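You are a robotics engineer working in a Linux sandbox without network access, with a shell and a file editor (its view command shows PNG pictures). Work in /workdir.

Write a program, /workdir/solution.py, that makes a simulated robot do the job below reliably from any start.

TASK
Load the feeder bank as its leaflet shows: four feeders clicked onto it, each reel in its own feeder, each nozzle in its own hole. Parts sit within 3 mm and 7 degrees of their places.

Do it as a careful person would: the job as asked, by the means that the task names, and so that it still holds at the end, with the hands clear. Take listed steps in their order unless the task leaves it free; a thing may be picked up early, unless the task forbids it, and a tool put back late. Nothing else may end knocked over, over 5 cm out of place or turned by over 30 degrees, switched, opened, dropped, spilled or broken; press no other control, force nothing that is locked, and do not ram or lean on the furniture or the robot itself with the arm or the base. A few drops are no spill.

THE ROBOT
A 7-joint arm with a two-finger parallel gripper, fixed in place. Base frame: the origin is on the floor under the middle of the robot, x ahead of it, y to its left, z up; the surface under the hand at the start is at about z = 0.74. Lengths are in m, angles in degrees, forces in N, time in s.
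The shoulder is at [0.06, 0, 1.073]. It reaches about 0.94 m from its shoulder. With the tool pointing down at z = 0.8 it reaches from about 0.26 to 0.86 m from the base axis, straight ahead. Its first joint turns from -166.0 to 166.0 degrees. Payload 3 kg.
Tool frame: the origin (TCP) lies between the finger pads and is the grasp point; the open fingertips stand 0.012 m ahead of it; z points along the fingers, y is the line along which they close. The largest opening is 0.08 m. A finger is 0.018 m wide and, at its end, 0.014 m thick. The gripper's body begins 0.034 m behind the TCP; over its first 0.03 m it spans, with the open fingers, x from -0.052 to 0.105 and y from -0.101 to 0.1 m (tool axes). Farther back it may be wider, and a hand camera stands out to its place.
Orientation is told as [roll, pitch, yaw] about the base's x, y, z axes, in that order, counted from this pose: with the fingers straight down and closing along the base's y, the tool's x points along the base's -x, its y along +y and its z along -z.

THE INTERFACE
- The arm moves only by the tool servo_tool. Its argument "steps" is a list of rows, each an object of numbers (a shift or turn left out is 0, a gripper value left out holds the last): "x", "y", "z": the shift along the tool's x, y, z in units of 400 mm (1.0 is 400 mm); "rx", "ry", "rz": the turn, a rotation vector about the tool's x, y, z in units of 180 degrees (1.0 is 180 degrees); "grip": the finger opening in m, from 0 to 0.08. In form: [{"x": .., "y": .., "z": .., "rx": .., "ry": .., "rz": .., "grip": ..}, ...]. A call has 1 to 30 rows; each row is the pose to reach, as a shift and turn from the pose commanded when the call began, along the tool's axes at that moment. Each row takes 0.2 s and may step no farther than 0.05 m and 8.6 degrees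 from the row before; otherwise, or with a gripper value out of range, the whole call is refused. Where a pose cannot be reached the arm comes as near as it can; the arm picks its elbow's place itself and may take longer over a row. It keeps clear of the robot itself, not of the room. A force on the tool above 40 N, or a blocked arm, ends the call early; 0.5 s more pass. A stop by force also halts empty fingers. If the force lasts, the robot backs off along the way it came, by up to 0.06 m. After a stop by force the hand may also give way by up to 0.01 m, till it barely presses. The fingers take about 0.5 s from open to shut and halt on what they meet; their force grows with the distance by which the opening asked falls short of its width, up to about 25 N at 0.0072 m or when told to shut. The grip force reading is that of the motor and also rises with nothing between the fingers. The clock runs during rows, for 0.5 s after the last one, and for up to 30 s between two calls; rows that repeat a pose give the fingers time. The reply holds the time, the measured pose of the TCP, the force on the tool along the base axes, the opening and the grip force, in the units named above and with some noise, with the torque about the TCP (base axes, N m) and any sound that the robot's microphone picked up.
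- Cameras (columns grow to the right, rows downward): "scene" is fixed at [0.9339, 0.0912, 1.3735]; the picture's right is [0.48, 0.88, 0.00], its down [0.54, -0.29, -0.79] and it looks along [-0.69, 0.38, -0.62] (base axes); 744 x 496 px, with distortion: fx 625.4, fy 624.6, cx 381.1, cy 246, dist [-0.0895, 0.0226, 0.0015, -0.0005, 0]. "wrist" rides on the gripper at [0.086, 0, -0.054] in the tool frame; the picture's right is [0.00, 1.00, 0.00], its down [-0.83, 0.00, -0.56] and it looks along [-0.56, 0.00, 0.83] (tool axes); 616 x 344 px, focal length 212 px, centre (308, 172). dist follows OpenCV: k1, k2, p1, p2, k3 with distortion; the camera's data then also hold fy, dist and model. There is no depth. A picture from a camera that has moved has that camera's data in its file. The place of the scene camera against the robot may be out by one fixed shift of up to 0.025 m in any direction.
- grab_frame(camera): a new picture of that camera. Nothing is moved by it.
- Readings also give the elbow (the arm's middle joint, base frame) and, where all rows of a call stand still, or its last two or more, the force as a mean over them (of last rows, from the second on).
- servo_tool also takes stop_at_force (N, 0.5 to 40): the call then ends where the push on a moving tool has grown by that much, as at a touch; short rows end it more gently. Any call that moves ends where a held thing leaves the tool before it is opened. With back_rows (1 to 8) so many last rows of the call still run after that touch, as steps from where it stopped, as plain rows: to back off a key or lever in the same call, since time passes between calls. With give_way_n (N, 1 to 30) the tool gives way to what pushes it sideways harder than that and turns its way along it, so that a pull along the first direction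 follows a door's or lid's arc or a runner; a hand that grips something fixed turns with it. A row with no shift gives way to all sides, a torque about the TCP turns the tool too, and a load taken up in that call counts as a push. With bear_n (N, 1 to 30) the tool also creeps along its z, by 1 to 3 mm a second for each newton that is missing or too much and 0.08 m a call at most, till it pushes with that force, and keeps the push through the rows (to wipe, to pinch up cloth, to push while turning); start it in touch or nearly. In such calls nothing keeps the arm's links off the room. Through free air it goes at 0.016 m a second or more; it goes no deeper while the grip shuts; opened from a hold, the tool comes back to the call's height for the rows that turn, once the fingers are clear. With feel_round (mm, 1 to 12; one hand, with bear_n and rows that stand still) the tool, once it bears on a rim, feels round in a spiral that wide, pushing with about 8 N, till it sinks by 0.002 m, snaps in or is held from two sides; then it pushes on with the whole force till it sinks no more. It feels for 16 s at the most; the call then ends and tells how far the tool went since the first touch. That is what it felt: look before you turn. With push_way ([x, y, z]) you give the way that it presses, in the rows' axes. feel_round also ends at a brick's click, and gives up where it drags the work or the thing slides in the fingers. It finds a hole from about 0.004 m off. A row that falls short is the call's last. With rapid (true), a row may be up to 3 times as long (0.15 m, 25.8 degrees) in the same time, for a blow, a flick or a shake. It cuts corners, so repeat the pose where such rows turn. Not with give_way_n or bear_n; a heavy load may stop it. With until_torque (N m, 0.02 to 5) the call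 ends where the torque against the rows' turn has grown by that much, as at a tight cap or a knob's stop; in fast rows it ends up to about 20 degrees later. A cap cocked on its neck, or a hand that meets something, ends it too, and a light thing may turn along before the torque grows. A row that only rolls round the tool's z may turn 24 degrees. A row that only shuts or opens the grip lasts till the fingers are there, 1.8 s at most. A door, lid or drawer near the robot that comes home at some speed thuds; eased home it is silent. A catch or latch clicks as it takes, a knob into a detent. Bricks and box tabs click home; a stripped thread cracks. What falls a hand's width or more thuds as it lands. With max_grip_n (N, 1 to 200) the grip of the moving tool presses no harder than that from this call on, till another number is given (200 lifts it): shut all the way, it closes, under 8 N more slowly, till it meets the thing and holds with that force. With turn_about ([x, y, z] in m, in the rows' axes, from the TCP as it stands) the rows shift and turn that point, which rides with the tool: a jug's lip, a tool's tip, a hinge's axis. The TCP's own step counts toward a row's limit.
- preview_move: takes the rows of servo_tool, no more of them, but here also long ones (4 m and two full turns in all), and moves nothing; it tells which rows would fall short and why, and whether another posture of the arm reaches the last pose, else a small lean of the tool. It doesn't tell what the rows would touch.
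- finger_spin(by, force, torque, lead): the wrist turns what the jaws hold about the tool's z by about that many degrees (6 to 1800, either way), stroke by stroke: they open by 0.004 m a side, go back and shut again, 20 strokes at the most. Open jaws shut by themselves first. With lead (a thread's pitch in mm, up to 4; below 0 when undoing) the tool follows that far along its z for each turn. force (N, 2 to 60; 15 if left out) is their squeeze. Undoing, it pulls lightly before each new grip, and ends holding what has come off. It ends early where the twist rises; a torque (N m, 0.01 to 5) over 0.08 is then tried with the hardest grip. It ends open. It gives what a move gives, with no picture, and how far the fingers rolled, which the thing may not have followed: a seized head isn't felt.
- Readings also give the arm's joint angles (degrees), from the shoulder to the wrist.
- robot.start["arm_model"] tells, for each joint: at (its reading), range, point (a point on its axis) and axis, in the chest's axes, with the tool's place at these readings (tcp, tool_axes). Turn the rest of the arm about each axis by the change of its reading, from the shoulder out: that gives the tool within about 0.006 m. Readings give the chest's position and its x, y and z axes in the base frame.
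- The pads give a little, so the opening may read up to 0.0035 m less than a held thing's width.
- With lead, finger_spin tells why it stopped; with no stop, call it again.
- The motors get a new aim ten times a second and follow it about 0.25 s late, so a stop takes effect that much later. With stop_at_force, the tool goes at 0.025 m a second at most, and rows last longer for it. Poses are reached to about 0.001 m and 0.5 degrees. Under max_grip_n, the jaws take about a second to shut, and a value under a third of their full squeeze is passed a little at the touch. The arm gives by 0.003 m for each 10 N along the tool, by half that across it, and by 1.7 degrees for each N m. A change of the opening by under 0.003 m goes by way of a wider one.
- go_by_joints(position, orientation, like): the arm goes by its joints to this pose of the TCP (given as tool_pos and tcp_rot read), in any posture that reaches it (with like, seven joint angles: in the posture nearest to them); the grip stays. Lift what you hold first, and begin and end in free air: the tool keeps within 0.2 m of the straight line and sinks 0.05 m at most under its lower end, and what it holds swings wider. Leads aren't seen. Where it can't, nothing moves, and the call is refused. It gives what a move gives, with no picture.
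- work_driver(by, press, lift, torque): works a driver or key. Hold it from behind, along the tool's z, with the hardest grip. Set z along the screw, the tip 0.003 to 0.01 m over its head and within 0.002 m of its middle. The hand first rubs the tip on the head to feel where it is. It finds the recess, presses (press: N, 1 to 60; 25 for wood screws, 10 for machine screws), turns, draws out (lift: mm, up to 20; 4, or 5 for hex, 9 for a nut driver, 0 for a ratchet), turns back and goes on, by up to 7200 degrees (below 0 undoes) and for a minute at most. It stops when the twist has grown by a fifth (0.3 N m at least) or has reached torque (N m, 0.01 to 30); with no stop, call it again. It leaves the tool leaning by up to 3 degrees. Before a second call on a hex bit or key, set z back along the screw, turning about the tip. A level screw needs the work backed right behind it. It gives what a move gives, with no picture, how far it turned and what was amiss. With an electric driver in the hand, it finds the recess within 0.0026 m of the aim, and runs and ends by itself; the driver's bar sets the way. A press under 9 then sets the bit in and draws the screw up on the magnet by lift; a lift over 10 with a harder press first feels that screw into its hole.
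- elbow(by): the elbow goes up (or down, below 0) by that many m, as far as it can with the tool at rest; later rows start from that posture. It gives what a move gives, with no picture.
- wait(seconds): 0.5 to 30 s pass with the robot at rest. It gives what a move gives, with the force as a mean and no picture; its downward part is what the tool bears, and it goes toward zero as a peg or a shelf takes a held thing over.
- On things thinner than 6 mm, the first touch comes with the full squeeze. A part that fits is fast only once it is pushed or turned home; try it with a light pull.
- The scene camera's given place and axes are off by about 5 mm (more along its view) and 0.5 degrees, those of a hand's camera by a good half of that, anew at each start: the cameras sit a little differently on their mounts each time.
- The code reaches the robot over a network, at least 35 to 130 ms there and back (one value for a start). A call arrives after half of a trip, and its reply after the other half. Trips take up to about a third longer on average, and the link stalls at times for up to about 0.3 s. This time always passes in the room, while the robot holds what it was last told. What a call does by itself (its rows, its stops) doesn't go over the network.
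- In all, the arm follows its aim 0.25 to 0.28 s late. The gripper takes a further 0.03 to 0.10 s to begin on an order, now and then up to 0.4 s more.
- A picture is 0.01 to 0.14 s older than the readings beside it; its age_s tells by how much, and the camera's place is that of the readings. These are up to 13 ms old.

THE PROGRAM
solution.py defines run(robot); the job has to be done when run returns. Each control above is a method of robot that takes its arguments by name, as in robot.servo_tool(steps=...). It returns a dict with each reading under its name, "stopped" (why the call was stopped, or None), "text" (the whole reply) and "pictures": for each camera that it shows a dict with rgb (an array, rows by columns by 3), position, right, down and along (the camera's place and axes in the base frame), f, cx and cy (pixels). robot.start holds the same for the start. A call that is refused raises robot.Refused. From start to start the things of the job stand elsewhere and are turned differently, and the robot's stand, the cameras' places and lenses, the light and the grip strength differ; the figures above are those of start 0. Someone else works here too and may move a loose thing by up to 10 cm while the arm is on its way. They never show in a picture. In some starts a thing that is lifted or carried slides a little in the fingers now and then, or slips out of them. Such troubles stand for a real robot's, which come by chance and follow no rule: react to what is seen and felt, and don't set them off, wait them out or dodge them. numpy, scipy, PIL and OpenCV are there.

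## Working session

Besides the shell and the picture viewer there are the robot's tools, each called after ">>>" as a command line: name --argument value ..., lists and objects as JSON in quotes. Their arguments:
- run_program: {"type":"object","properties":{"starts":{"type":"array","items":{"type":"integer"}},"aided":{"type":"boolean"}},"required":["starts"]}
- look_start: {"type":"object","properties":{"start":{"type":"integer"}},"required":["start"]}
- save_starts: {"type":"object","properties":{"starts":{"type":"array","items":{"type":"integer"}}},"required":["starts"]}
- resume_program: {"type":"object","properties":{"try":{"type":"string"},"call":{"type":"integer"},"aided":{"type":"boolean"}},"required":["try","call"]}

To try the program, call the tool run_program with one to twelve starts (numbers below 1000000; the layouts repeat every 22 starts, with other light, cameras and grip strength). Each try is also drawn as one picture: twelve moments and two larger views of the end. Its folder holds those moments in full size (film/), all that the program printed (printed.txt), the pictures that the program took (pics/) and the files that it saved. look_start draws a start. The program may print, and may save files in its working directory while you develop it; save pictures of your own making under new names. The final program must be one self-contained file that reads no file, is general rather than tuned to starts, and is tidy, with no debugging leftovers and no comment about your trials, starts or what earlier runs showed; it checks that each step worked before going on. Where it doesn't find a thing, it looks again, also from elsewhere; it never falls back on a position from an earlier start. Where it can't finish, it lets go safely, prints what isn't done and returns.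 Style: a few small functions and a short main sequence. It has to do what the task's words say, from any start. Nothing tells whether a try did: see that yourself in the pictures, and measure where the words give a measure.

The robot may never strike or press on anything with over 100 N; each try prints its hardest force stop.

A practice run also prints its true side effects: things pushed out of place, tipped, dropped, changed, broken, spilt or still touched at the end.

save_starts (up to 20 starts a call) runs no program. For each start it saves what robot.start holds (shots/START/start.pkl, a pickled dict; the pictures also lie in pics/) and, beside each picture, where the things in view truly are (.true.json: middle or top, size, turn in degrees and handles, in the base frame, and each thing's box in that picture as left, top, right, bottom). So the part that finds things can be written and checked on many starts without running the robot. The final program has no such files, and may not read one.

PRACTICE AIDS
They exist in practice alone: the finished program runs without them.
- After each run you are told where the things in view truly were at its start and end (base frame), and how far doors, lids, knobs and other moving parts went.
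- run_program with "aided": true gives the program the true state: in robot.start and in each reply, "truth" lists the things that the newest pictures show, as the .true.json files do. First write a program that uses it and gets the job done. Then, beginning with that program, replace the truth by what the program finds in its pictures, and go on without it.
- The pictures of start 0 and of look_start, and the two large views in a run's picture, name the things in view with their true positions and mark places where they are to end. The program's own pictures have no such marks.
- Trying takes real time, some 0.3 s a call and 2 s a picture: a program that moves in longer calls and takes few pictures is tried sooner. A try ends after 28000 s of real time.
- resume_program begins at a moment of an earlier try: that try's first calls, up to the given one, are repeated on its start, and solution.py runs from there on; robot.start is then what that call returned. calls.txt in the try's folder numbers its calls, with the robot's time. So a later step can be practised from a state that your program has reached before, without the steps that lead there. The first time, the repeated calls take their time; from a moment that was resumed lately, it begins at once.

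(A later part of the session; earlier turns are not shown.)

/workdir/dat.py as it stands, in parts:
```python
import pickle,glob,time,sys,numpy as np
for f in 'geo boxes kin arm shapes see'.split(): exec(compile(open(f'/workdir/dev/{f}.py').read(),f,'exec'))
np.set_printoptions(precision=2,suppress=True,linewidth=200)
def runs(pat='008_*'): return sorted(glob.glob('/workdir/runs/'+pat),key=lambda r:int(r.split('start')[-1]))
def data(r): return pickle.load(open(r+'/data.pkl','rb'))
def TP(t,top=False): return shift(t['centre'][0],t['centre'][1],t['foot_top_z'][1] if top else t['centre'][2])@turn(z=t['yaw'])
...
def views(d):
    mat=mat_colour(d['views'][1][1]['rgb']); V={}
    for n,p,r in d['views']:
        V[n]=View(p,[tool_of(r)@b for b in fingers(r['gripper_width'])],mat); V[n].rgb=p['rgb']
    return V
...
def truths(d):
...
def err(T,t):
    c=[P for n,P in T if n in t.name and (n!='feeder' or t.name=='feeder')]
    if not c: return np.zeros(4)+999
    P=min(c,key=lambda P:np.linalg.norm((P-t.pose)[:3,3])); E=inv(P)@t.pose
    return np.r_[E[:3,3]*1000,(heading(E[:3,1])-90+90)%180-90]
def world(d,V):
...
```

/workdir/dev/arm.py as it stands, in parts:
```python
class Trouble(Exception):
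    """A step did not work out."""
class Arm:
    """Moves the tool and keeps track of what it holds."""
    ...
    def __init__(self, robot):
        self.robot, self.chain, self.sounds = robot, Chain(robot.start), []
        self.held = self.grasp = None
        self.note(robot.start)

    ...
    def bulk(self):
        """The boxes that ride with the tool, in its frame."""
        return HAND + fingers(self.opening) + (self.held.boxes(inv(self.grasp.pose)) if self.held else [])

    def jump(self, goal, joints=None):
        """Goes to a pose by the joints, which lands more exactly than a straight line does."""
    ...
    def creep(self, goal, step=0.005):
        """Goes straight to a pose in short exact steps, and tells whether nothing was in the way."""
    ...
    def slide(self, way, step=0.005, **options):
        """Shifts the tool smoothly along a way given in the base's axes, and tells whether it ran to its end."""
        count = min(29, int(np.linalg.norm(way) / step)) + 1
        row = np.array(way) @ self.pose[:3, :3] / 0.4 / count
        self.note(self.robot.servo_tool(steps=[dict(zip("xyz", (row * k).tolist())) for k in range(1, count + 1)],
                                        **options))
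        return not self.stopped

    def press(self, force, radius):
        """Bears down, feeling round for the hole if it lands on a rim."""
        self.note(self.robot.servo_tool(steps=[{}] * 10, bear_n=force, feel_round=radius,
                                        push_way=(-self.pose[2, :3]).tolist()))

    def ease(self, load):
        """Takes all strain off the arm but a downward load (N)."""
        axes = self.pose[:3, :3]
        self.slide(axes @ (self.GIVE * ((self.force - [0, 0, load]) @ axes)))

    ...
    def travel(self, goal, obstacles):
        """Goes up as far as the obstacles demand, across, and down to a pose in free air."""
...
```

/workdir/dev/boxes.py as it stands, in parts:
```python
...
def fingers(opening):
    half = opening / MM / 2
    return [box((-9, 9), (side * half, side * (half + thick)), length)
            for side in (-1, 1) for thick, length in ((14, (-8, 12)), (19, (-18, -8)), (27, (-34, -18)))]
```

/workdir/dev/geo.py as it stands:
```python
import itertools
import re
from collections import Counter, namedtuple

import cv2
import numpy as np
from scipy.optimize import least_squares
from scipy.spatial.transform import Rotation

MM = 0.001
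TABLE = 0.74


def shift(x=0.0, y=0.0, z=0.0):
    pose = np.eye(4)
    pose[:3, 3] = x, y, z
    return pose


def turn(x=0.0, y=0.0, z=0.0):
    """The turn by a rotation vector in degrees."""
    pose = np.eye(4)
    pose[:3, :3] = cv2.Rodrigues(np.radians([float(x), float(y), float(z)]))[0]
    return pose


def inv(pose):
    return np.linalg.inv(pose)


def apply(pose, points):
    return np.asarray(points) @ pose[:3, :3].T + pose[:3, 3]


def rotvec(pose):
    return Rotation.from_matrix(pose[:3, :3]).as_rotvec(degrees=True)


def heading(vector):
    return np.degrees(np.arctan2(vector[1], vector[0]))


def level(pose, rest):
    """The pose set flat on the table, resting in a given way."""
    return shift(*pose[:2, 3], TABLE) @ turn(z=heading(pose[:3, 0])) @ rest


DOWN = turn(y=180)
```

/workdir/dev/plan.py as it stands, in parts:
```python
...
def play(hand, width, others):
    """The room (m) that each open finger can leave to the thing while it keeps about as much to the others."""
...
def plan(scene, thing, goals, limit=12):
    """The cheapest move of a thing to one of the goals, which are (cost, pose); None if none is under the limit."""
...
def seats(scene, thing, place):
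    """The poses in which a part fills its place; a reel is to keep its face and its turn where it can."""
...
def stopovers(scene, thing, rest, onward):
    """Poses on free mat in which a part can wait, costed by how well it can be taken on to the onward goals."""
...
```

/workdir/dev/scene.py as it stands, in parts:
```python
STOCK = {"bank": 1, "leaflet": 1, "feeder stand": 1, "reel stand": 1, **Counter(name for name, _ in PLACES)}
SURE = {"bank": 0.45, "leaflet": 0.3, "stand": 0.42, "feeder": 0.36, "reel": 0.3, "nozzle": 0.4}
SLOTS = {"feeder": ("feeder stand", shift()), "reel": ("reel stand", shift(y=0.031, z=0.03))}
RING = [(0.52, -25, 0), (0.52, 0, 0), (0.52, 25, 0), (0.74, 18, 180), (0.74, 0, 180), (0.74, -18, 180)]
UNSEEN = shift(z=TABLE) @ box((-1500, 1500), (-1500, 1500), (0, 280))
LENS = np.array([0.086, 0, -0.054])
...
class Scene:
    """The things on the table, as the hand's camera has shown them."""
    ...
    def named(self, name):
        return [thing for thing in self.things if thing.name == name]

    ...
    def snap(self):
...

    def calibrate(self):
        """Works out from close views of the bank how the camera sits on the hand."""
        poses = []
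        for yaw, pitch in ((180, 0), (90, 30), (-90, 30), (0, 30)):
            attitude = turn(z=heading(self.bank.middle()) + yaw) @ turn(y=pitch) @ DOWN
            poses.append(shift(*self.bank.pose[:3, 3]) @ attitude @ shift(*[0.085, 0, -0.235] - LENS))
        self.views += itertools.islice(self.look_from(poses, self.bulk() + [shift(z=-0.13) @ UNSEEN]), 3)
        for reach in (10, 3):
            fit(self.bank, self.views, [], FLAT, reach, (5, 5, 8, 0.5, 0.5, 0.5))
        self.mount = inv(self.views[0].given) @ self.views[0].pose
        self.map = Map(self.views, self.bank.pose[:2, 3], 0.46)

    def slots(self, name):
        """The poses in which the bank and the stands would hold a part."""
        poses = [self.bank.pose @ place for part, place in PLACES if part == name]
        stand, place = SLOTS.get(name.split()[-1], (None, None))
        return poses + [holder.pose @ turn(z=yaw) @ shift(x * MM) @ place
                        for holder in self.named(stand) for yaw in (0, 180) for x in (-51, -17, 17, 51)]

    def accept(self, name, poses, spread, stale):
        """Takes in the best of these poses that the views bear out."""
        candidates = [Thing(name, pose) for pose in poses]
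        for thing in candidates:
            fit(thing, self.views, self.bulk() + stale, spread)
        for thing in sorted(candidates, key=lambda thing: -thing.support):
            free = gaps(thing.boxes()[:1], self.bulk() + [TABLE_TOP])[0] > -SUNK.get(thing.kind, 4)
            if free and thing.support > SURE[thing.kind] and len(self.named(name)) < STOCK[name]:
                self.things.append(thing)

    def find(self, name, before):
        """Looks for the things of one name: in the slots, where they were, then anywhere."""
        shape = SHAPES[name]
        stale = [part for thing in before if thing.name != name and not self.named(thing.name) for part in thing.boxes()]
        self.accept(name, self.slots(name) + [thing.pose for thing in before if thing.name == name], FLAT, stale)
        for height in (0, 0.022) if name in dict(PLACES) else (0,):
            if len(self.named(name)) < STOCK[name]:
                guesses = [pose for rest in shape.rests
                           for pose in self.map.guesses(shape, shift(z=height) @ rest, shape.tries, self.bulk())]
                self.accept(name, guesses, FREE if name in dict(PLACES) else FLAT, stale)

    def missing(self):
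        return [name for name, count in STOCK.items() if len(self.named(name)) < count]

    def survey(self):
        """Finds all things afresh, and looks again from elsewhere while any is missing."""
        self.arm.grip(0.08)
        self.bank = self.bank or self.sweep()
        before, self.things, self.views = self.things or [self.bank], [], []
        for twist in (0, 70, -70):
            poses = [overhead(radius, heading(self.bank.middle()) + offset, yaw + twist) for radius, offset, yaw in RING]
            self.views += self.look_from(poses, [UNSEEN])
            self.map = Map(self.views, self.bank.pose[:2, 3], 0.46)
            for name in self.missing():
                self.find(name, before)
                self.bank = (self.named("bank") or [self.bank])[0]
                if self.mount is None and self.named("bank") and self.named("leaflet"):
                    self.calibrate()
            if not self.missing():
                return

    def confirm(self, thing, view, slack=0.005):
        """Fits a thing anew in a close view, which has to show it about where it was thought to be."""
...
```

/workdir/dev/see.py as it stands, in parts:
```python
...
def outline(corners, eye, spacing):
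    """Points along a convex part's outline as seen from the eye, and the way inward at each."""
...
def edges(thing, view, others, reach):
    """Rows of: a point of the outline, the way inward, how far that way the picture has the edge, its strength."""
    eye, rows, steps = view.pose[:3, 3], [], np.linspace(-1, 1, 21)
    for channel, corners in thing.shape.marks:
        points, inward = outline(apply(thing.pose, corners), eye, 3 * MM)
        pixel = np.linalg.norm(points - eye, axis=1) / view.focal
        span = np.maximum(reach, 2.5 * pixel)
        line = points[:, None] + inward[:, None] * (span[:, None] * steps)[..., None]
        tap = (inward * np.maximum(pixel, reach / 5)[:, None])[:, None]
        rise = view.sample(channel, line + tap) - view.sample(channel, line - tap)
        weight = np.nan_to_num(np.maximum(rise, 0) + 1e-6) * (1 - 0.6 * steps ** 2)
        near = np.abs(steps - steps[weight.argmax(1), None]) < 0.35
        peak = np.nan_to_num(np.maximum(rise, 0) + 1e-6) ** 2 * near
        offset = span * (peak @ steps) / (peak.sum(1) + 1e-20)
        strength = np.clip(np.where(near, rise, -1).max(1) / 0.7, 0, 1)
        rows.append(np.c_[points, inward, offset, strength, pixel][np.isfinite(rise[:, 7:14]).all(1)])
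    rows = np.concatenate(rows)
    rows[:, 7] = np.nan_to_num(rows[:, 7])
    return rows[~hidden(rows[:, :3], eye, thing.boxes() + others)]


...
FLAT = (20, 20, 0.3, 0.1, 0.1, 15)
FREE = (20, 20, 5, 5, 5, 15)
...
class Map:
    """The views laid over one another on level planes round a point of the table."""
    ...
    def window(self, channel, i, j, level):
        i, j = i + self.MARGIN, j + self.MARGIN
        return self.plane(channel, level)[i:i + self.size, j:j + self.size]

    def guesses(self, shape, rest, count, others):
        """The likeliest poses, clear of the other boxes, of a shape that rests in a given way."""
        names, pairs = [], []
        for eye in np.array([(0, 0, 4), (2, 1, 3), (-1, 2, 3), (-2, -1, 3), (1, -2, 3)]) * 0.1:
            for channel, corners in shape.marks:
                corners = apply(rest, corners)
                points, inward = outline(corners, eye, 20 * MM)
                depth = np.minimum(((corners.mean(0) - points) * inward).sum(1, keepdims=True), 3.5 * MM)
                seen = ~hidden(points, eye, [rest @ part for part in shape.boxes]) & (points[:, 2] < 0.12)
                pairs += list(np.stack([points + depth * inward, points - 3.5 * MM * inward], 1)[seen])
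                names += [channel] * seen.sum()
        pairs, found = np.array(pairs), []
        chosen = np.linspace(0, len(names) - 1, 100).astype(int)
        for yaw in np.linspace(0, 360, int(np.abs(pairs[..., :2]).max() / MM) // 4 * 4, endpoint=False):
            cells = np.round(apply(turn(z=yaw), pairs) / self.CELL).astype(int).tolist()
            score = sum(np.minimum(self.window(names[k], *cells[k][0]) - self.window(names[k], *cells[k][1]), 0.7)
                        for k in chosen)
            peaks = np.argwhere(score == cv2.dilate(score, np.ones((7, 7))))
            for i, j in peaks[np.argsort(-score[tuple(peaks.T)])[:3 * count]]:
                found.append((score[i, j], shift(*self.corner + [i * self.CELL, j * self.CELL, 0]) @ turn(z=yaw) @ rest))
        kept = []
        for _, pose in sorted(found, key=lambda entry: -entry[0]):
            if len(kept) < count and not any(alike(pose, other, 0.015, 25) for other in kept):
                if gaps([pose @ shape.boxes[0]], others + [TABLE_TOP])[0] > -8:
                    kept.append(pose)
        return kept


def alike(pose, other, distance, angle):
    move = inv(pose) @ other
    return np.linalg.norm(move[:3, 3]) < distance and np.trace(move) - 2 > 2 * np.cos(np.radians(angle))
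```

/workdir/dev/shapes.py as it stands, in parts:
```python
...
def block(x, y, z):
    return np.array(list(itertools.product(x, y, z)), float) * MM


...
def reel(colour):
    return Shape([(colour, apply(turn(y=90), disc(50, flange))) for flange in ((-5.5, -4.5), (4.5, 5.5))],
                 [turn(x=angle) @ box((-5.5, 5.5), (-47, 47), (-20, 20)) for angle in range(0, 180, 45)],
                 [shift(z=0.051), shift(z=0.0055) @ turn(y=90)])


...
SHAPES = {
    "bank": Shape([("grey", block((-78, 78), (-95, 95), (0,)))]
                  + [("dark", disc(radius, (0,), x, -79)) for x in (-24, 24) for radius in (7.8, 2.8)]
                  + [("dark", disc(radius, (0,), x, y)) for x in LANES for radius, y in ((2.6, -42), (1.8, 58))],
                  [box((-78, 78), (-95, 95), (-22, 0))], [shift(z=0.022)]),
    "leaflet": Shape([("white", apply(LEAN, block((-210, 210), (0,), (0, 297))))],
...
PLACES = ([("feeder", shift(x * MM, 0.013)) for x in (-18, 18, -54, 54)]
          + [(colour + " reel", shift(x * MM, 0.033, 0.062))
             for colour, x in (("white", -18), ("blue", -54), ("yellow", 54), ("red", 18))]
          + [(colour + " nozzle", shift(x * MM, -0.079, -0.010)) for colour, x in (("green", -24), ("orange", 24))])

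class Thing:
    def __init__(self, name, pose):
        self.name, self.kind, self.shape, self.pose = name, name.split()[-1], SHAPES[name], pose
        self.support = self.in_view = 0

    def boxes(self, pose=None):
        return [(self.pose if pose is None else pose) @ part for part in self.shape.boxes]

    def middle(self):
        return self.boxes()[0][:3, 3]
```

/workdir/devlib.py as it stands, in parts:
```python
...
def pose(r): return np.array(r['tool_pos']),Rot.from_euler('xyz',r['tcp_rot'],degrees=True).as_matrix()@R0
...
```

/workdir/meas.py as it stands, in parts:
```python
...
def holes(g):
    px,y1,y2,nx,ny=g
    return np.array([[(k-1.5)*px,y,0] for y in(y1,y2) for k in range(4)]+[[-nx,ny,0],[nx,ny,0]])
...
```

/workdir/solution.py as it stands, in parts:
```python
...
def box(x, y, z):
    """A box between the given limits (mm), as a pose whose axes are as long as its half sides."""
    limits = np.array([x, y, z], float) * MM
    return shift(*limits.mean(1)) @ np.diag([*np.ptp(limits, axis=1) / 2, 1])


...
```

```bash
cd /workdir; cat > dev/job.py <<'EOF'


def enter(arm, hand, way):
    """Creeps along a way in to a pose, and tries a little to either side where it meets something."""
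    for side in (0, 1, -1, 2, -2):
        aim = hand @ shift(y=side * MM)
        arm.jump(shift(*-way) @ aim)
        if arm.creep(aim):
            return
        arm.creep(shift(*-way) @ aim, 0.04)
    raise Trouble("the way in is blocked")


def pick(scene, thing, grasp):
    arm = scene.arm
    arm.grip(grasp.width + 2 * play(thing.pose @ grasp.pose, grasp.width, scene.bulk(thing)))
    arm.travel(thing.pose @ grasp.pose @ shift(z=-BACK), scene.bulk())
    thing.pose = scene.confirm(thing, scene.snap())
    hand = thing.pose @ grasp.pose
    enter(arm, hand, hand[:3, 2] * 0.03)
    arm.grip(0)
    arm.held, arm.grasp, arm.origin = thing, grasp, thing.pose
    arm.slide([0, 0, 0.03])


def regard(scene, view):
    """Corrects the grasp if the view shows that the held thing has shifted in the fingers."""
    arm, seen = scene.arm, Thing(scene.arm.held.name, scene.arm.held.pose)
    if seen.kind != "reel":
        fit(seen, [view], [], (6, 0.5, 6, 0.3, 8, 0.3), 10, frame=arm.pose)
        if seen.support > SURE[seen.kind] and not alike(seen.pose, arm.held.pose, 0.002, 2):
            arm.grasp = arm.grasp._replace(pose=inv(seen.pose) @ arm.pose)


def bring(scene, goal):
    """Carries the held thing over a goal, checks the grasp, and gives the view from there."""
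    arm = scene.arm
    arm.travel(shift(z=HOVER) @ goal @ arm.grasp.pose, scene.bulk(arm.held))
    view = scene.snap()
    regard(scene, view)
    arm.jump(shift(z=HOVER) @ goal @ arm.grasp.pose)
    return view


def lower(arm, goal):
    """Lowers the held thing until it rests at the goal."""
    enter(arm, shift(z=0.007) @ goal @ arm.grasp.pose, np.array([0, 0, 0.007 - HOVER]))
    arm.slide([0, 0, -0.016], 0.0015, stop_at_force=3)


def insert(arm, goal):
    """Presses the held thing's pins or tip home in their holes."""
    arm.creep(shift(z=0.013) @ goal @ arm.grasp.pose)
    arm.sounds.clear()
    arm.press(*(20, 4) if arm.held.kind == "feeder" else (10, 3))
    if arm.held.kind == "feeder" and arm.sounds[-1:] not in (["snap"], ["click"]):
        raise Trouble("the feeder has not clicked in")


def release(scene, load):
    """Opens the fingers while they still push down a little, and backs off."""
    arm, thing = scene.arm, scene.arm.held
    arm.ease(load)
    arm.held = None
    arm.grip(arm.grasp.width + 2 * max(play(arm.pose, arm.grasp.width, scene.bulk(thing)), 1.5 * MM))
    arm.creep(arm.pose @ shift(z=-0.025))
    arm.creep(arm.pose @ shift(z=0.025 - BACK), 0.04)


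def set_aside(scene, move):
    pick(scene, move.thing, move.grasp)
    bring(scene, move.goal)
    lower(scene.arm, move.goal)
    release(scene, 1)
    move.thing.pose = shift(*(move.thing.pose - move.goal)[:2, 3]) @ move.goal
    move.thing.pose = scene.confirm(move.thing, scene.snap())


def mount(scene, move):
    arm, thing = scene.arm, move.thing
    pick(scene, thing, move.grasp)
    scene.confirm(scene.bank, bring(scene, move.goal), 0.003)
    (lower if thing.kind == "reel" else insert)(arm, move.goal)
    release(scene, 4 if thing.kind == "feeder" else 1)
    thing.pose = move.goal
    scene.confirm(thing, scene.snap(), 0.003)
    if thing.kind == "feeder" and arm.sounds[-1] == "pop":
        raise Trouble("the feeder came loose again")


def sits(scene, thing, index):
    name, place = PLACES[index]
    return thing.name == name and np.linalg.norm((scene.bank.pose @ place - thing.pose)[:3, 3]) < 0.0035


def fill(scene, index, done):
    """Fills one place; a part that cannot go there directly is first stood up or moved to free ground."""
    name, place = PLACES[index]
    for _ in range(3):
        loose = [thing for thing in scene.named(name) if not any(sits(scene, thing, other) for other in done)]
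        for group in ([t for t in loose if t.pose[2, 2] < 0.9], [t for t in loose if t.pose[2, 2] >= 0.9]):
            direct = [move for thing in group if (move := plan(scene, thing, seats(scene, thing, place)))]
            if direct:
                return mount(scene, min(direct, key=lambda move: move.cost))
            move = next(filter(None, (detour(scene, thing, place) for thing in group)), None)
            if move:
                set_aside(scene, move)
                break
        else:
            break
    raise Trouble(f"no {name} can be taken to its place")


def detour(scene, thing, place):
    """A move that leaves the part upright on free mat, or failing that lying there as it lies now."""
    rests = thing.shape.rests
    for rest in (rests[0], max(rests, key=lambda rest: rest[2, :3] @ thing.pose[2, :3])):
        move = plan(scene, thing, stopovers(scene, thing, rest, seats(scene, thing, place)))
        if move:
            return move


def free_nozzles(scene, done):
    """Moves aside any nozzle that the loaded bank would put out of reach."""
    for index, (name, place) in enumerate(PLACES):
        for thing in scene.named(name) if "nozzle" in name and index not in done else []:
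            later = Scene(scene.arm)
            later.things = [other for other in scene.things if other.kind not in ("feeder", "reel")]
            later.things += [Thing(part, scene.bank.pose @ seat) for part, seat in PLACES if "nozzle" not in part]
            if not plan(later, thing, seats(scene, thing, place), 3) and (move := detour(scene, thing, place)):
                set_aside(scene, move)


def let_go(scene):
    """Puts back what is in the hand and backs away."""
    arm = scene.arm
    with contextlib.suppress(Trouble, arm.robot.Refused):
        if arm.held:
            arm.slide([0, 0, 0.02])
            bring(scene, arm.origin)
            lower(arm, arm.origin)
    with contextlib.suppress(Trouble, arm.robot.Refused):
        if arm.held:
            arm.slide([0, 0, -0.06], 0.002, stop_at_force=3)
            release(scene, 1)
    arm.held = None
    arm.slide([0, 0, 0.05])


def run(robot):
    scene, done = Scene(Arm(robot)), set()
    for attempts_left in range(12, -1, -1):
        try:
            scene.survey()
            done = {index for index in done if any(sits(scene, thing, index) for thing in scene.things)}
            if len(done) == len(PLACES) or not attempts_left:
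                break
            free_nozzles(scene, done)
            for index in sorted(set(range(len(PLACES))) - done):
                fill(scene, index, done)
                done.add(index)
        except (Trouble, robot.Refused) as trouble:
            print(f"Looking again: {trouble}.")
            let_go(scene)
    undone = [name for index, (name, _) in enumerate(PLACES) if index not in done]
    print("Not in place: " + ", ".join(undone) + "." if undone else "The bank is loaded.")
EOF
python3 - <<'EOF'
s=open('dev/geo.py').read()
s=s.replace("import itertools","import contextlib\nimport itertools",1)
open('dev/geo.py','w').write(s)
s=open('dev/arm.py').read()
s=s.replace("self.held = self.grasp = None","self.held = self.grasp = self.origin = None")
open('dev/arm.py','w').write(s)
s=open('dev/scene.py').read()
s=s.replace("> -SUNK.get(thing.kind, 4)","> -4").replace("shape.tries","GUESSES.get(name, 4)").replace("SLOTS = {",'GUESSES = {"leaflet": 1, "feeder": 8}\nSLOTS = {')
open('dev/scene.py','w').write(s)
s=open('dev/shapes.py').read()
s=s.replace("                 [turn(x=angle) @ box((-5.5, 5.5), (-47, 47), (-20, 20)) for angle in range(0, 180, 45)],",
"                 [box((-5.5, 5.5), (-10, 10), (-10, 10))]\n                 + [turn(x=angle) @ box((-5.5, 5.5), (-47, 47), (-20, 20)) for angle in range(0, 180, 45)],")
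open('dev/shapes.py','w').write(s)
s=open('dat.py').read()
s=s.replace("'geo boxes kin arm shapes see'","'geo boxes kin arm shapes see scene plan job'")
open('dat.py','w').write(s)
EOF
cat > t7.py <<'EOF'
# offline survey on stored views
from dat import *
cv2.setNumThreads(1)
class FakeArm:
    def grip(s,o): pass
class Off(Scene):
    def look_from(s,poses,obst):
        s.n+=1
        if s.n==1: vs=[s.V[k] for k in s.V if k[:2] in('s0','s1')]
        elif s.n==2: vs=[s.V[k] for k in s.V if k[0]=='c']
        else: raise StopIteration_
        return iter(vs)
    def accept(s,name,poses,spread,stale):
        t0=time.time(); c=[Thing(name,p) for p in poses]; n0=len(s.things)
        global fit
        seen=[]; f0=fit
        def f(t,*a,**k): r=f0(t,*a,**k); seen.append(t); return r
        fit=f; super().accept(name,poses,spread,stale); fit=f0
        o=[]
        for t in sorted(seen,key=lambda t:-t.support)[:STOCK[name]+2]:
            e=err(s.T,t); o.append(('*' if t in s.things else '')+f'{t.support:.2f}'+(f'[{e[0]:.0f},{e[1]:.0f},{e[3]:.0f}]' if np.hypot(*e[:2])<30 else ''))
        if o: s.log.append(f"{name[:8]} "+' '.join(o))
class StopIteration_(Exception): pass
def survey(r):
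    d=data(r); s=Off(FakeArm()); s.V=views(d); s.n=0; s.T=truths(d); s.log=[]
    s.bank=Thing('bank',shift(.005,.004)@TP(named(d,'feeder bank')[0],1))
    c=[Thing('bank',s.bank.pose@turn(z=y)) for y in(0,180)]; s.bank=max(c,key=lambda t:fit(t,[s.V['s0_0']],[],(20,20,10,.5,.5,15)))
    s.bank=Thing('bank',level(s.bank.pose,SHAPES['bank'].rests[0]))
    t0=time.time()
    try: s.survey()
    except StopIteration_: pass
    print(r[-7:],'%.0fs'%(time.time()-t0),'MISSING' if s.missing() else '',s.missing(),'\n   ',' | '.join(s.log),flush=True)
    mat=s.map.window('mat',0,0,0).copy()
    pickle.dump(dict(things=[(t.name,t.pose) for t in s.things],mat=mat,corner=s.map.corner,start={k:v for k,v in d['start'].items() if k!='pictures'}),open(f'/workdir/v/w{r[-2:]}.pkl','wb'))
if __name__=='__main__':
    for r in runs()[int(sys.argv[1])::2]:
        if len(sys.argv)<3 or r[-2:] in sys.argv[2:]: survey(r)
EOF
export OMP_NUM_THREADS=1; python3 t7.py 0 > /tmp/a 2>&1 & python3 t7.py 1 > /tmp/b 2>&1; wait; cat /tmp/a /tmp/b
```

```text
start22 35s  [] 
    
start24 51s  [] 
    
start29 59s  [] 
    
start31 56s  [] 
    
start38 52s  [] 
    
start42 54s  [] 
    
start23 138s MISSING ['bank', 'feeder stand', 'reel stand', 'feeder'] 
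    
start27 52s  [] 
    
start30 67s MISSING ['feeder'] 
    
start33 47s  [] 
    
start40 77s MISSING ['feeder stand', 'reel stand', 'feeder', 'green nozzle', 'orange nozzle'] 
    
start43 44s  [] 
    
```

```bash
cd /workdir; python3 - <<'EOF'
s=open('t7.py').read()
s=s.replace("from dat import *","from dat import *\nimport dat").replace("        global fit\n","").replace("fit=f; super().accept(name,poses,spread,stale); fit=f0","dat.fit=f; super().accept(name,poses,spread,stale); dat.fit=f0")
open('t7.py','w').write(s)
EOF
export OMP_NUM_THREADS=1; python3 t7.py 0 > /tmp/a 2>&1 & python3 t7.py 1 > /tmp/b 2>&1; wait; cat /tmp/a /tmp/b
```

```text
start22 31s  [] 
    bank *0.60 | leaflet *0.56[5,2,1] | feeder s *0.56[-0,0,0] 0.56[-0,0,0] 0.33 | reel sta *0.61[0,-0,-1] 0.61[0,-0,-1] 0.09 | feeder *0.51[0,-0,-0] *0.49[1,0,-0] *0.49[1,1,-0] *0.48[1,-0,-0] 0.34[1,1,-2] 0.34[1,1,-2] | white re *0.65[0,-0,-1] 0.18 0.11 | blue ree *0.68[-0,0,-1] 0.18[19,-0,9] 0.17[-15,-1,6] | yellow r *0.75[1,1,-1] 0.48[12,1,-0] 0.31[-11,0,1] | red reel *0.69[-1,1,-0] 0.40[-12,1,-1] 0.09 | green no 0.03 | green no *0.72[-0,-0,6] 0.70[-0,-0,-39] 0.70[-0,-0,51] | orange n 0.05 | orange n *0.85[0,0,-32] 0.85[0,0,58] 0.85[0,0,58]
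start24 49s  [] 
    bank *0.50 | leaflet *0.60[3,-2,0] | feeder s *0.56[0,-0,-0] 0.56[0,-0,-0] 0.38 | reel sta *0.59[0,-1,-0] 0.59[0,-1,-0] 0.14 | feeder *0.46[1,-2,-1] *0.44[1,-2,-1] *0.39[1,-2,-1] 0.32[0,-1,-2] 0.27[2,-1,2] 0.27[1,2,-1] | feeder *0.62[-18,3,-7] 0.62[-18,3,-7] 0.44 0.42[24,-2,-9] 0.40[-18,6,-7] 0.36[26,-1,-7] | white re *0.57[-0,-1,-2] 0.15[24,-5,11] 0.13 | blue ree *0.52[-0,-1,-1] 0.15[21,-3,10] 0.04 | yellow r *0.69[-0,-1,0] 0.09 0.05 | red reel *0.53[0,0,0] 0.37[-11,-0,-1] 0.07 | green no 0.05 | green no *0.66[-0,-1,-19] 0.66[-0,-1,-63] 0.66[-1,-1,27] | orange n 0.05 | orange n *0.77[1,1,-16] 0.77[1,1,-16] 0.77[1,1,-61]
start29 52s  [] 
    bank *0.68 | leaflet *0.72[2,1,0] | feeder s *0.58[-1,-1,0] 0.58[-1,-1,0] 0.39[-16,-16,-90] | reel sta *0.61[-1,-1,-0] 0.61[-1,-1,-0] 0.37 | feeder *0.53[0,-1,-0] *0.53[1,-2,-1] *0.51[1,-2,-0] 0.35[1,-0,-3] 0.32[1,-1,-1] 0.30[1,-1,-1] | feeder *0.58[-19,4,-12] 0.41[-15,23,-13] 0.35 0.35 0.33 0.33 | white re *0.64[-0,-2,0] 0.17 0.10 | blue ree *0.48[-1,-1,-1] 0.33[10,-1,0] 0.23[-12,-1,-1] | yellow r *0.61[-0,-1,-0] 0.16 0.04 | red reel *0.61[-1,-0,0] 0.36[-11,0,0] 0.11 | green no 0.06 | green no *0.79[0,-1,79] 0.79[0,-1,-10] 0.79[0,-1,-10] | orange n 0.07 | orange n *0.85[-1,1,-14] 0.85[-1,1,77] 0.85[-0,1,-60]
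start31 45s  [] 
    bank 0.30 | bank *0.48 0.24 0.21 | leaflet *0.47[-5,4,-1] | feeder s *0.55[0,1,-0] 0.54[0,1,-0] 0.36 | reel sta *0.64[2,0,0] 0.64[2,0,0] 0.35[2,22,0] | feeder *0.53[1,-0,-0] *0.50[1,0,-0] *0.49[1,-0,-0] 0.32[1,-1,1] 0.32[1,1,-3] 0.32[1,4,1] | feeder *0.56[-1,20,-89] 0.37 0.36 0.25 0.23 0.22 | white re *0.59[1,0,1] 0.16 0.15 | blue ree *0.63[1,0,0] 0.38[12,-0,2] 0.26[-10,1,0] | yellow r *0.70[1,0,0] 0.40[13,1,3] 0.08 | red reel *0.63[1,1,0] 0.38[-10,1,-0] 0.16 | green no 0.04 | green no *0.83[-2,-1,-74] 0.83[-2,-1,17] 0.83[-2,-1,-73] | orange n 0.05 | orange n *0.84[1,-1,32] 0.83[1,-1,32] 0.83[1,-1,-13]
start38 44s  [] 
    bank *0.82 | leaflet *0.47[2,2,1] | feeder s *0.52[0,1,-0] 0.52[0,1,-0] 0.30[-26,1,1] | reel sta *0.58[1,1,0] 0.58[1,1,0] 0.41 | feeder *0.48[1,-0,-1] *0.45[2,0,-1] *0.41[1,-0,-1] 0.33[1,2,-2] 0.29[2,0,-1] 0.27[1,2,1] | feeder *0.61[-21,2,-6] 0.61[-21,2,-6] 0.45[23,-3,-7] 0.44[-20,5,-6] 0.44[-20,5,-6] 0.41[23,-1,-7] | white re *0.64[1,-0,-0] 0.14[26,-5,11] 0.11 | blue ree *0.63[-1,2,1] 0.18[-16,-3,9] 0.15[24,-0,11] | yellow r *0.72[-0,0,0] 0.52[10,0,-1] 0.13[-22,-3,13] | red reel *0.63[-2,2,1] 0.43[-9,1,-2] 0.05 | green no 0.03 | green no *0.78[-1,-0,34] 0.78[-1,-0,34] 0.78[-1,0,80] | orange n 0.05 | orange n *0.83[0,1,53] 0.83[0,1,-37] 0.82[0,1,7]
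start42 47s  [] 
    bank 0.40 | bank *0.51 0.24 0.22 | leaflet *0.64[1,5,0] | feeder s *0.60[-1,0,-0] 0.60[-1,0,-0] 0.60[-1,0,-0] | reel sta *0.63[-1,1,0] 0.63[-1,1,0] 0.19 | feeder *0.51[0,-0,-1] *0.47[0,-1,-1] *0.46[0,-1,-1] 0.35[0,2,-2] 0.31[0,2,1] 0.31[0,1,-4] | feeder *0.57[10,17,63] 0.57[10,17,63] 0.40[7,18,64] 0.36 0.36 0.34 | white re *0.62[-0,-1,-0] 0.13 0.11 | blue ree *0.69[-1,0,0] 0.20[-17,-1,8] 0.09[25,2,-5] | yellow r *0.76[-0,1,-0] 0.35[-11,0,-0] 0.08[27,3,-9] | red reel *0.71[-1,-0,0] 0.43[-12,-1,0] 0.05 | green no 0.05 | green no *0.72[1,0,-41] 0.72[1,0,-86] 0.72[1,0,4] | orange n 0.05 | orange n *0.84[-0,-1,-86] 0.83[-0,-1,5] 0.83[-0,-1,5]
start23 127s MISSING ['bank', 'feeder stand', 'reel stand', 'feeder'] 
    bank 0.38 | bank 0.39 0.20 0.19 | leaflet *0.43[-7,3,-1] | feeder s 0.38[-3,-2,-0] 0.38[-3,-2,-0] 0.25[-14,-19,-90] | reel sta 0.33 0.26 0.15 | feeder 0.11 0.08 0.07 0.05 | feeder *0.51[-14,5,-7] *0.45[-18,-1,-6] 0.36[28,-5,-6] 0.36 0.32[-16,11,-7] 0.31 | feeder 0.46[-18,-1,-6] 0.43[-19,7,-7] 0.33[-17,11,-6] 0.32[27,-8,-6] 0.32 0.31[28,5,-5] | white re 0.05 | white re *0.45[7,-0,-1] 0.37 0.35 | blue ree 0.00 | blue ree *0.47[7,3,0] 0.40[7,2,-3] 0.28 | yellow r 0.00 | yellow r *0.52[8,1,-0] 0.51[7,1,-2] 0.24 | red reel 0.00 | red reel *0.57[6,3,0] 0.57[6,3,0] 0.27[-11,5,-31] | green no 0.04 | green no *0.60[-7,6,78] 0.60[-7,6,33] 0.60[-7,6,-57] | orange n 0.07 | orange n *0.46[-8,0,33] 0.46[-8,0,33] 0.45[-7,-0,-13] | bank 0.37 | bank 0.40 0.14 0.13 | feeder s 0.37 0.37 0.37[-3,-1,-0] | reel sta 0.29 0.28 0.19 | feeder 0.12 0.09 0.07 0.07 | feeder 0.38 0.34 0.30 0.30 0.29 0.28 | feeder 0.43[-22,6,-7] 0.42[-18,-1,-6] 0.35[30,-1,-7] 0.32 0.31 0.29[28,5,-5]
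start27 41s  [] 
    bank *0.56 | leaflet *0.45[0,-0,1] | feeder s *0.57[-0,-1,0] 0.57[-0,-1,0] 0.36 | reel sta *0.57[0,-0,1] 0.57[0,-0,1] 0.19[-21,-12,20] | feeder *0.48[1,-2,-0] *0.45[1,-1,-0] *0.43[0,-1,-0] 0.31[-1,1,2] 0.31[0,-0,2] 0.30[1,-1,0] | feeder *0.47[11,15,52] 0.47 0.44 0.32 0.29 0.28 | white re *0.65[1,-2,-1] 0.13 0.11 | blue ree *0.61[0,-1,-0] 0.23[-12,-1,1] 0.18[26,-1,15] | yellow r *0.63[2,-1,-0] 0.28[16,-2,4] 0.24[-13,-2,3] | red reel *0.61[0,0,-1] 0.34[-10,0,-0] 0.09 | green no 0.03 | green no *0.78[0,1,16] 0.77[1,1,-73] 0.77[0,1,-28] | orange n 0.04 | orange n *0.47[-2,-1,-4] 0.47[-2,-1,86] 0.36
start30 58s MISSING ['feeder'] 
    bank *0.75 | leaflet *0.68[2,0,-0] | feeder s *0.60[-0,-1,-0] 0.60[-0,-1,-0] 0.45 | reel sta *0.70[-2,-1,0] 0.70[-2,-1,0] 0.70[-2,-1,0] | feeder *0.57[0,-2,-0] *0.54[0,-2,-0] *0.52[0,-2,-0] 0.36[0,-0,0] 0.36[-0,1,-3] 0.34[0,-0,-2] | feeder 0.33[-25,-2,0] 0.33 0.33 0.31 0.30 0.23 | feeder 0.35 0.33 0.32 0.30 0.27 0.26 | white re *0.67[-1,-1,0] 0.13 0.12 | blue ree *0.71[-1,0,-0] 0.35[-11,0,-0] 0.33[10,0,3] | yellow r *0.76[-1,0,0] 0.52[9,0,1] 0.34[-11,0,1] | red reel *0.74[-1,-0,1] 0.44[-12,-0,-0] 0.14 | green no 0.06 | green no *0.73[0,-2,18] 0.73[0,-2,-73] 0.73[0,-2,-73] | orange n 0.07 | orange n *0.86[-0,-0,-8] 0.86[-0,-0,82] 0.86[-0,-0,-8]
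start33 38s  [] 
    bank *0.54 | leaflet *0.47[-3,-1,0] | feeder s *0.57[0,-1,0] 0.57[0,-1,0] 0.38[-14,-16,-90] | reel sta *0.61[1,-1,0] 0.61[1,-1,0] 0.43 | feeder *0.55[1,-2,-0] *0.51[1,-2,-0] *0.49[1,-2,-0] 0.36[0,-1,-1] 0.35[1,2,2] 0.32[2,0,-1] | feeder *0.58[-1,-20,85] 0.57[-1,-20,85] 0.48[3,24,85] 0.45[1,24,85] 0.40 0.39[-3,-20,85] | white re *0.71[1,-2,-0] 0.16 0.13 | blue ree *0.66[0,-1,0] 0.30[15,-1,6] 0.13[-19,-3,12] | yellow r *0.73[1,-1,-0] 0.50[11,-1,-1] 0.17[-15,-3,7] | red reel *0.67[-0,-0,1] 0.16[-24,4,-17] 0.10 | green no 0.04 | green no *0.78[-1,-1,46] 0.78[-1,-1,46] 0.78[-1,-1,-44] | orange n 0.06 | orange n *0.87[-1,1,-79] 0.86[-1,1,57] 0.86[-1,1,-34]
start40 73s MISSING ['feeder stand', 'reel stand', 'feeder', 'green nozzle', 'orange nozzle'] 
    bank 0.39 | bank 0.45 0.21 0.16 | leaflet *0.56[-5,1,-0] | feeder s 0.41[-5,0,0] 0.39[6,0,-0] 0.37[7,-1,1] | reel sta 0.38[-5,-0,0] 0.30 0.26 | feeder 0.10 0.07 0.06 0.04 | feeder *0.54 *0.52 0.36 0.36 0.36 0.36 | feeder 0.34 0.29[-27,3,-5] 0.29 0.28 0.26 0.23 | white re 0.05 | white re *0.42[4,0,1] 0.40[0,1,-5] 0.33 | blue ree 0.00 | blue ree *0.32[6,-0,0] 0.32[6,-0,0] 0.24 | yellow r 0.00 | yellow r *0.41[6,1,2] 0.41[2,1,3] 0.27[9,-2,-18] | red reel 0.00 | red reel *0.37[5,0,0] 0.36[5,0,0] 0.26[-1,-1,-17] | green no 0.02 | green no 0.29[-3,5,87] 0.29[-3,5,41] 0.28[-3,5,-49] | green no 0.28 0.25 0.18 | orange n 0.05 | orange n 0.00 0.00 0.00 | orange n 0.18 0.18 0.18 | bank 0.31 | bank *0.46 0.25 0.15
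start43 40s  [] 
    bank *0.64 | leaflet *0.68[2,2,0] | feeder s *0.56[1,-1,0] 0.56[1,-1,0] 0.39[16,-15,-90] | reel sta *0.55[1,-1,-0] 0.55[2,-1,-0] 0.35 | feeder *0.49[2,-1,-0] *0.45[2,-1,-0] *0.45[2,-1,-0] 0.32[1,-0,1] 0.30[2,2,-0] 0.30[2,1,-2] | feeder *0.61[-20,1,-6] 0.61[-20,1,-6] 0.57[-20,0,-6] 0.49[24,-4,-7] 0.42[25,-2,-7] 0.42[-20,4,-7] | white re *0.68[2,-1,-1] 0.13 0.10 | blue ree *0.71[1,-0,0] 0.27[16,0,-5] 0.17[-16,-3,10] | yellow r *0.76[2,-1,-0] 0.26[17,-1,5] 0.18[-16,-3,11] | red reel *0.73[1,-1,1] 0.40[-9,-1,-0] 0.08 | green no 0.06 | green no *0.66[2,-1,60] 0.66[2,-1,61] 0.66[2,-1,-30] | orange n 0.06 | orange n *0.83[0,2,12] 0.83[0,2,12] 0.81[0,2,-34]
```

```bash
cd /workdir; python3 - <<'EOF'
s=open('dev/shapes.py').read()
s=s.replace('''class Thing:''','''def marks(shape, pose):
    """The shape's marks in a pose. A feeder's metal side shows bright only while it faces up."""
    found = shape.marks
    if shape is SHAPES["feeder"] and abs(pose[2, 0]) > 0.7:
        side = (9 * np.sign(pose[2, 0]),)
        found = found[1:5] + [("light", block(side, (-32, 76), (0, 44.5))), ("light", block(side, (-74.5, -32), (0, 12)))]
    return [(channel, apply(pose, corners)) for channel, corners in found]


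class Thing:''')
open('dev/shapes.py','w').write(s)
s=open('dev/see.py').read()
s=s.replace('''    for channel, corners in thing.shape.marks:
        points, inward = outline(apply(thing.pose, corners), eye, 3 * MM)''','''    for channel, corners in marks(thing.shape, thing.pose):
        points, inward = outline(corners, eye, 3 * MM)''')
s=s.replace('''            for channel, corners in shape.marks:
                corners = apply(rest, corners)
''','''            for channel, corners in marks(shape, rest):
''')
open('dev/see.py','w').write(s)
s=open('dev/scene.py').read()
a=s.index("    def calibrate"); b=s.index("    def slots")
s=s[:a]+'''    def calibrate(self):
        """Works out how the camera sits on the hand: from the bank seen from afar, then from close by."""
        fit(self.bank, self.views, [], FLAT, 10, MOUNT)
        self.find("leaflet", [])
        poses = [shift(*self.bank.pose[:3, 3]) @ turn(z=heading(self.bank.middle()) + yaw) @ turn(y=pitch) @ DOWN
                 @ shift(z=-0.18) for yaw, pitch in ((180, 0), (90, 30), (-90, 30), (0, 30))]
        obstacles = self.bulk() + [shift(z=-0.13 if self.things else 0) @ UNSEEN]
        self.views += itertools.islice(self.look_from(poses, obstacles), 3)
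        for reach in (6, 3):
            fit(self.bank, self.views, [], FLAT, reach, MOUNT)
        self.mount = inv(self.views[0].given) @ self.views[0].pose
        self.map = Map(self.views, self.bank.pose[:2, 3], 0.46)

'''+s[b:]
s=s.replace('''            for name in self.missing():
                self.find(name, before)
                self.bank = (self.named("bank") or [self.bank])[0]
                if self.mount is None and self.named("bank") and self.named("leaflet"):
                    self.calibrate()
''','''            if self.mount is None:
                self.calibrate()
            for name in self.missing():
                self.find(name, before)
                self.bank = (self.named("bank") or [self.bank])[0]
''')
s=s.replace("UNSEEN = ","MOUNT = (5, 5, 8, 0.5, 0.5, 0.5)\nUNSEEN = ")
s=s.replace('''        self.accept(name, self.slots(name) + [thing.pose for thing in before if thing.name == name], FLAT, stale)''','''        self.accept(name, self.slots(name) + [thing.pose for thing in before if thing.name == name], FLAT, stale)''')
open('dev/scene.py','w').write(s)
EOF
cat > t8.py <<'EOF'
from dat import *
cv2.setNumThreads(1)
for r in [r for r in runs() if r[-2:]!='22'][int(sys.argv[1])::2]:
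    d=data(r); V=views(d); W=world(d,V); S=[v for n,v in V.items() if n[:2] in('s0','s1') or n[0]=='c']
    T=[np.array(t['centre']) for t in named(d,'tape feeder') if t['tilt']>20]
    known=[t for t in W if t.name!='feeder' or t.pose[2,2]>.9 and min(np.linalg.norm(t.middle()-c) for c in T)>.02]; O=[b for t in known if t.kind not in('reel','nozzle') for b in t.boxes()]
    m=Map(S,W[0].pose[:2,3],.46); sh=SHAPES['feeder']; res=[]; t0=time.time()
    for k,rest in enumerate(sh.rests):
        for j,P in enumerate(m.guesses(sh,rest,8,O)):
            t=Thing('feeder',P); fit(t,S,O,FREE); res.append((t.support,k,j,min(np.linalg.norm(t.middle()-c) for c in T)*1000,t))
    res.sort(key=lambda x:-x[0]); print(r[-2:],'%.0fs'%(time.time()-t0),*['%.2f r%d#%d d%.0f |'%x[:4] for x in res[:6]])
    t=res[0][4]; o=[]
    for n in V:
        if n.startswith('lie'): u=Thing('feeder',t.pose); o.append('%.2f'%fit(u,[V[n]],O,(3,3,.3,.1,.1,3),5)+str((inv(t.pose)@u.pose)[:3,3]*1000))
    print('    z %.1f tilt %.1f'%(t.middle()[2]*1000-740,np.degrees(np.arccos(abs(t.pose[2,0])))),*o)
EOF
export OMP_NUM_THREADS=1; python3 t8.py 0 > /tmp/a 2>&1 & python3 t8.py 1 > /tmp/b 2>&1; wait; cat /tmp/a /tmp/b
```

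```text
23 17s 0.81 r2#0 d3 | 0.81 r2#1 d2 | 0.51 r1#0 d87 | 0.51 r1#5 d4 | 0.47 r2#3 d4 | 0.46 r1#1 d8 |
    z 8.4 tilt 0.6 0.68[ 0.02  0.72 -0.08] 0.00[0. 0. 0.] 0.76[-0.11 -0.02  0.04] 0.76[-0.09  0.36 -0.42]
27 14s 0.72 r1#6 d949 | 0.65 r2#0 d2 | 0.58 r2#3 d375 | 0.51 r2#1 d456 | 0.51 r2#4 d920 | 0.44 r1#4 d45 |
    z 9.1 tilt 0.1 0.00[-0.  0.  0.] 0.00[-0.  0.  0.]
30 16s 0.72 r2#0 d2 | 0.50 r1#5 d3 | 0.44 r2#2 d32 | 0.43 r2#5 d900 | 0.42 r2#6 d261 | 0.41 r2#1 d42 |
    z 8.8 tilt 0.7 0.60[-0.03 -0.09  0.62] 0.63[ 0.05  0.02 -1.12]
33 20s 0.78 r2#0 d2 | 0.55 r1#4 d2 | 0.52 r2#1 d2 | 0.51 r1#1 d2 | 0.47 r2#2 d43 | 0.45 r1#2 d43 |
    z 9.0 tilt 1.6 0.70[0.04 0.65 0.67] 0.60[-0.05  0.67  0.21]
40 16s 0.68 r2#0 d2 | 0.55 r0#1 d743 | 0.44 r1#5 d3 | 0.39 r2#5 d224 | 0.39 r2#1 d44 | 0.38 r1#0 d8 |
    z 7.9 tilt 0.7 0.59[-0.09  0.02  0.14] 0.66[-0.07  0.33  0.78]
43 15s 0.80 r2#0 d3 | 0.68 r2#5 d322 | 0.59 r2#6 d363 | 0.57 r1#1 d3 | 0.50 r2#1 d14 | 0.50 r2#3 d3 |
    z 8.9 tilt 1.2 0.76[-0.06 -0.07 -0.07] 0.74[-0.03  0.66  0.21]
24 19s 0.79 r2#0 d3 | 0.69 r2#7 d417 | 0.68 r2#5 d342 | 0.68 r1#6 d373 | 0.67 r2#3 d395 | 0.49 r2#4 d25 |
    z 8.2 tilt 1.1 0.76[-0.05 -1.01  0.06] 0.73[-0.03  0.11 -0.83]
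29 15s 0.70 r2#0 d3 | 0.70 r2#2 d3 | 0.53 r1#3 d4 | 0.46 r1#6 d18 | 0.44 r1#1 d108 | 0.42 r1#5 d253 |
    z 7.8 tilt 1.6 0.71[-0.05 -1.03  0.33] 0.69[-0.12  0.04 -0.39]
31 13s 0.71 r2#0 d2 | 0.45 r2#1 d898 | 0.44 r1#2 d42 | 0.42 r1#0 d10 | 0.42 r2#4 d883 | 0.38 r2#5 d894 |
    z 12.8 tilt 3.0 0.52[0.   0.79 1.55] 0.58[-0.    0.65  0.35]
38 21s 0.80 r2#0 d1 | 0.55 r1#3 d2 | 0.55 r1#2 d2 | 0.49 r2#5 d2 | 0.49 r2#3 d2 | 0.45 r1#1 d43 |
    z 8.2 tilt 0.2 0.76[-0.09  0.52  0.65] 0.77[-0.09 -0.12 -0.08]
42 16s 0.74 r1#0 d3 | 0.50 r2#2 d3 | 0.50 r2#1 d3 | 0.42 r1#5 d3 | 0.42 r2#3 d42 | 0.42 r2#5 d109 |
    z 7.8 tilt 1.0 0.63[0.1  0.49 0.49] 0.70[0.08 1.04 0.11]
```

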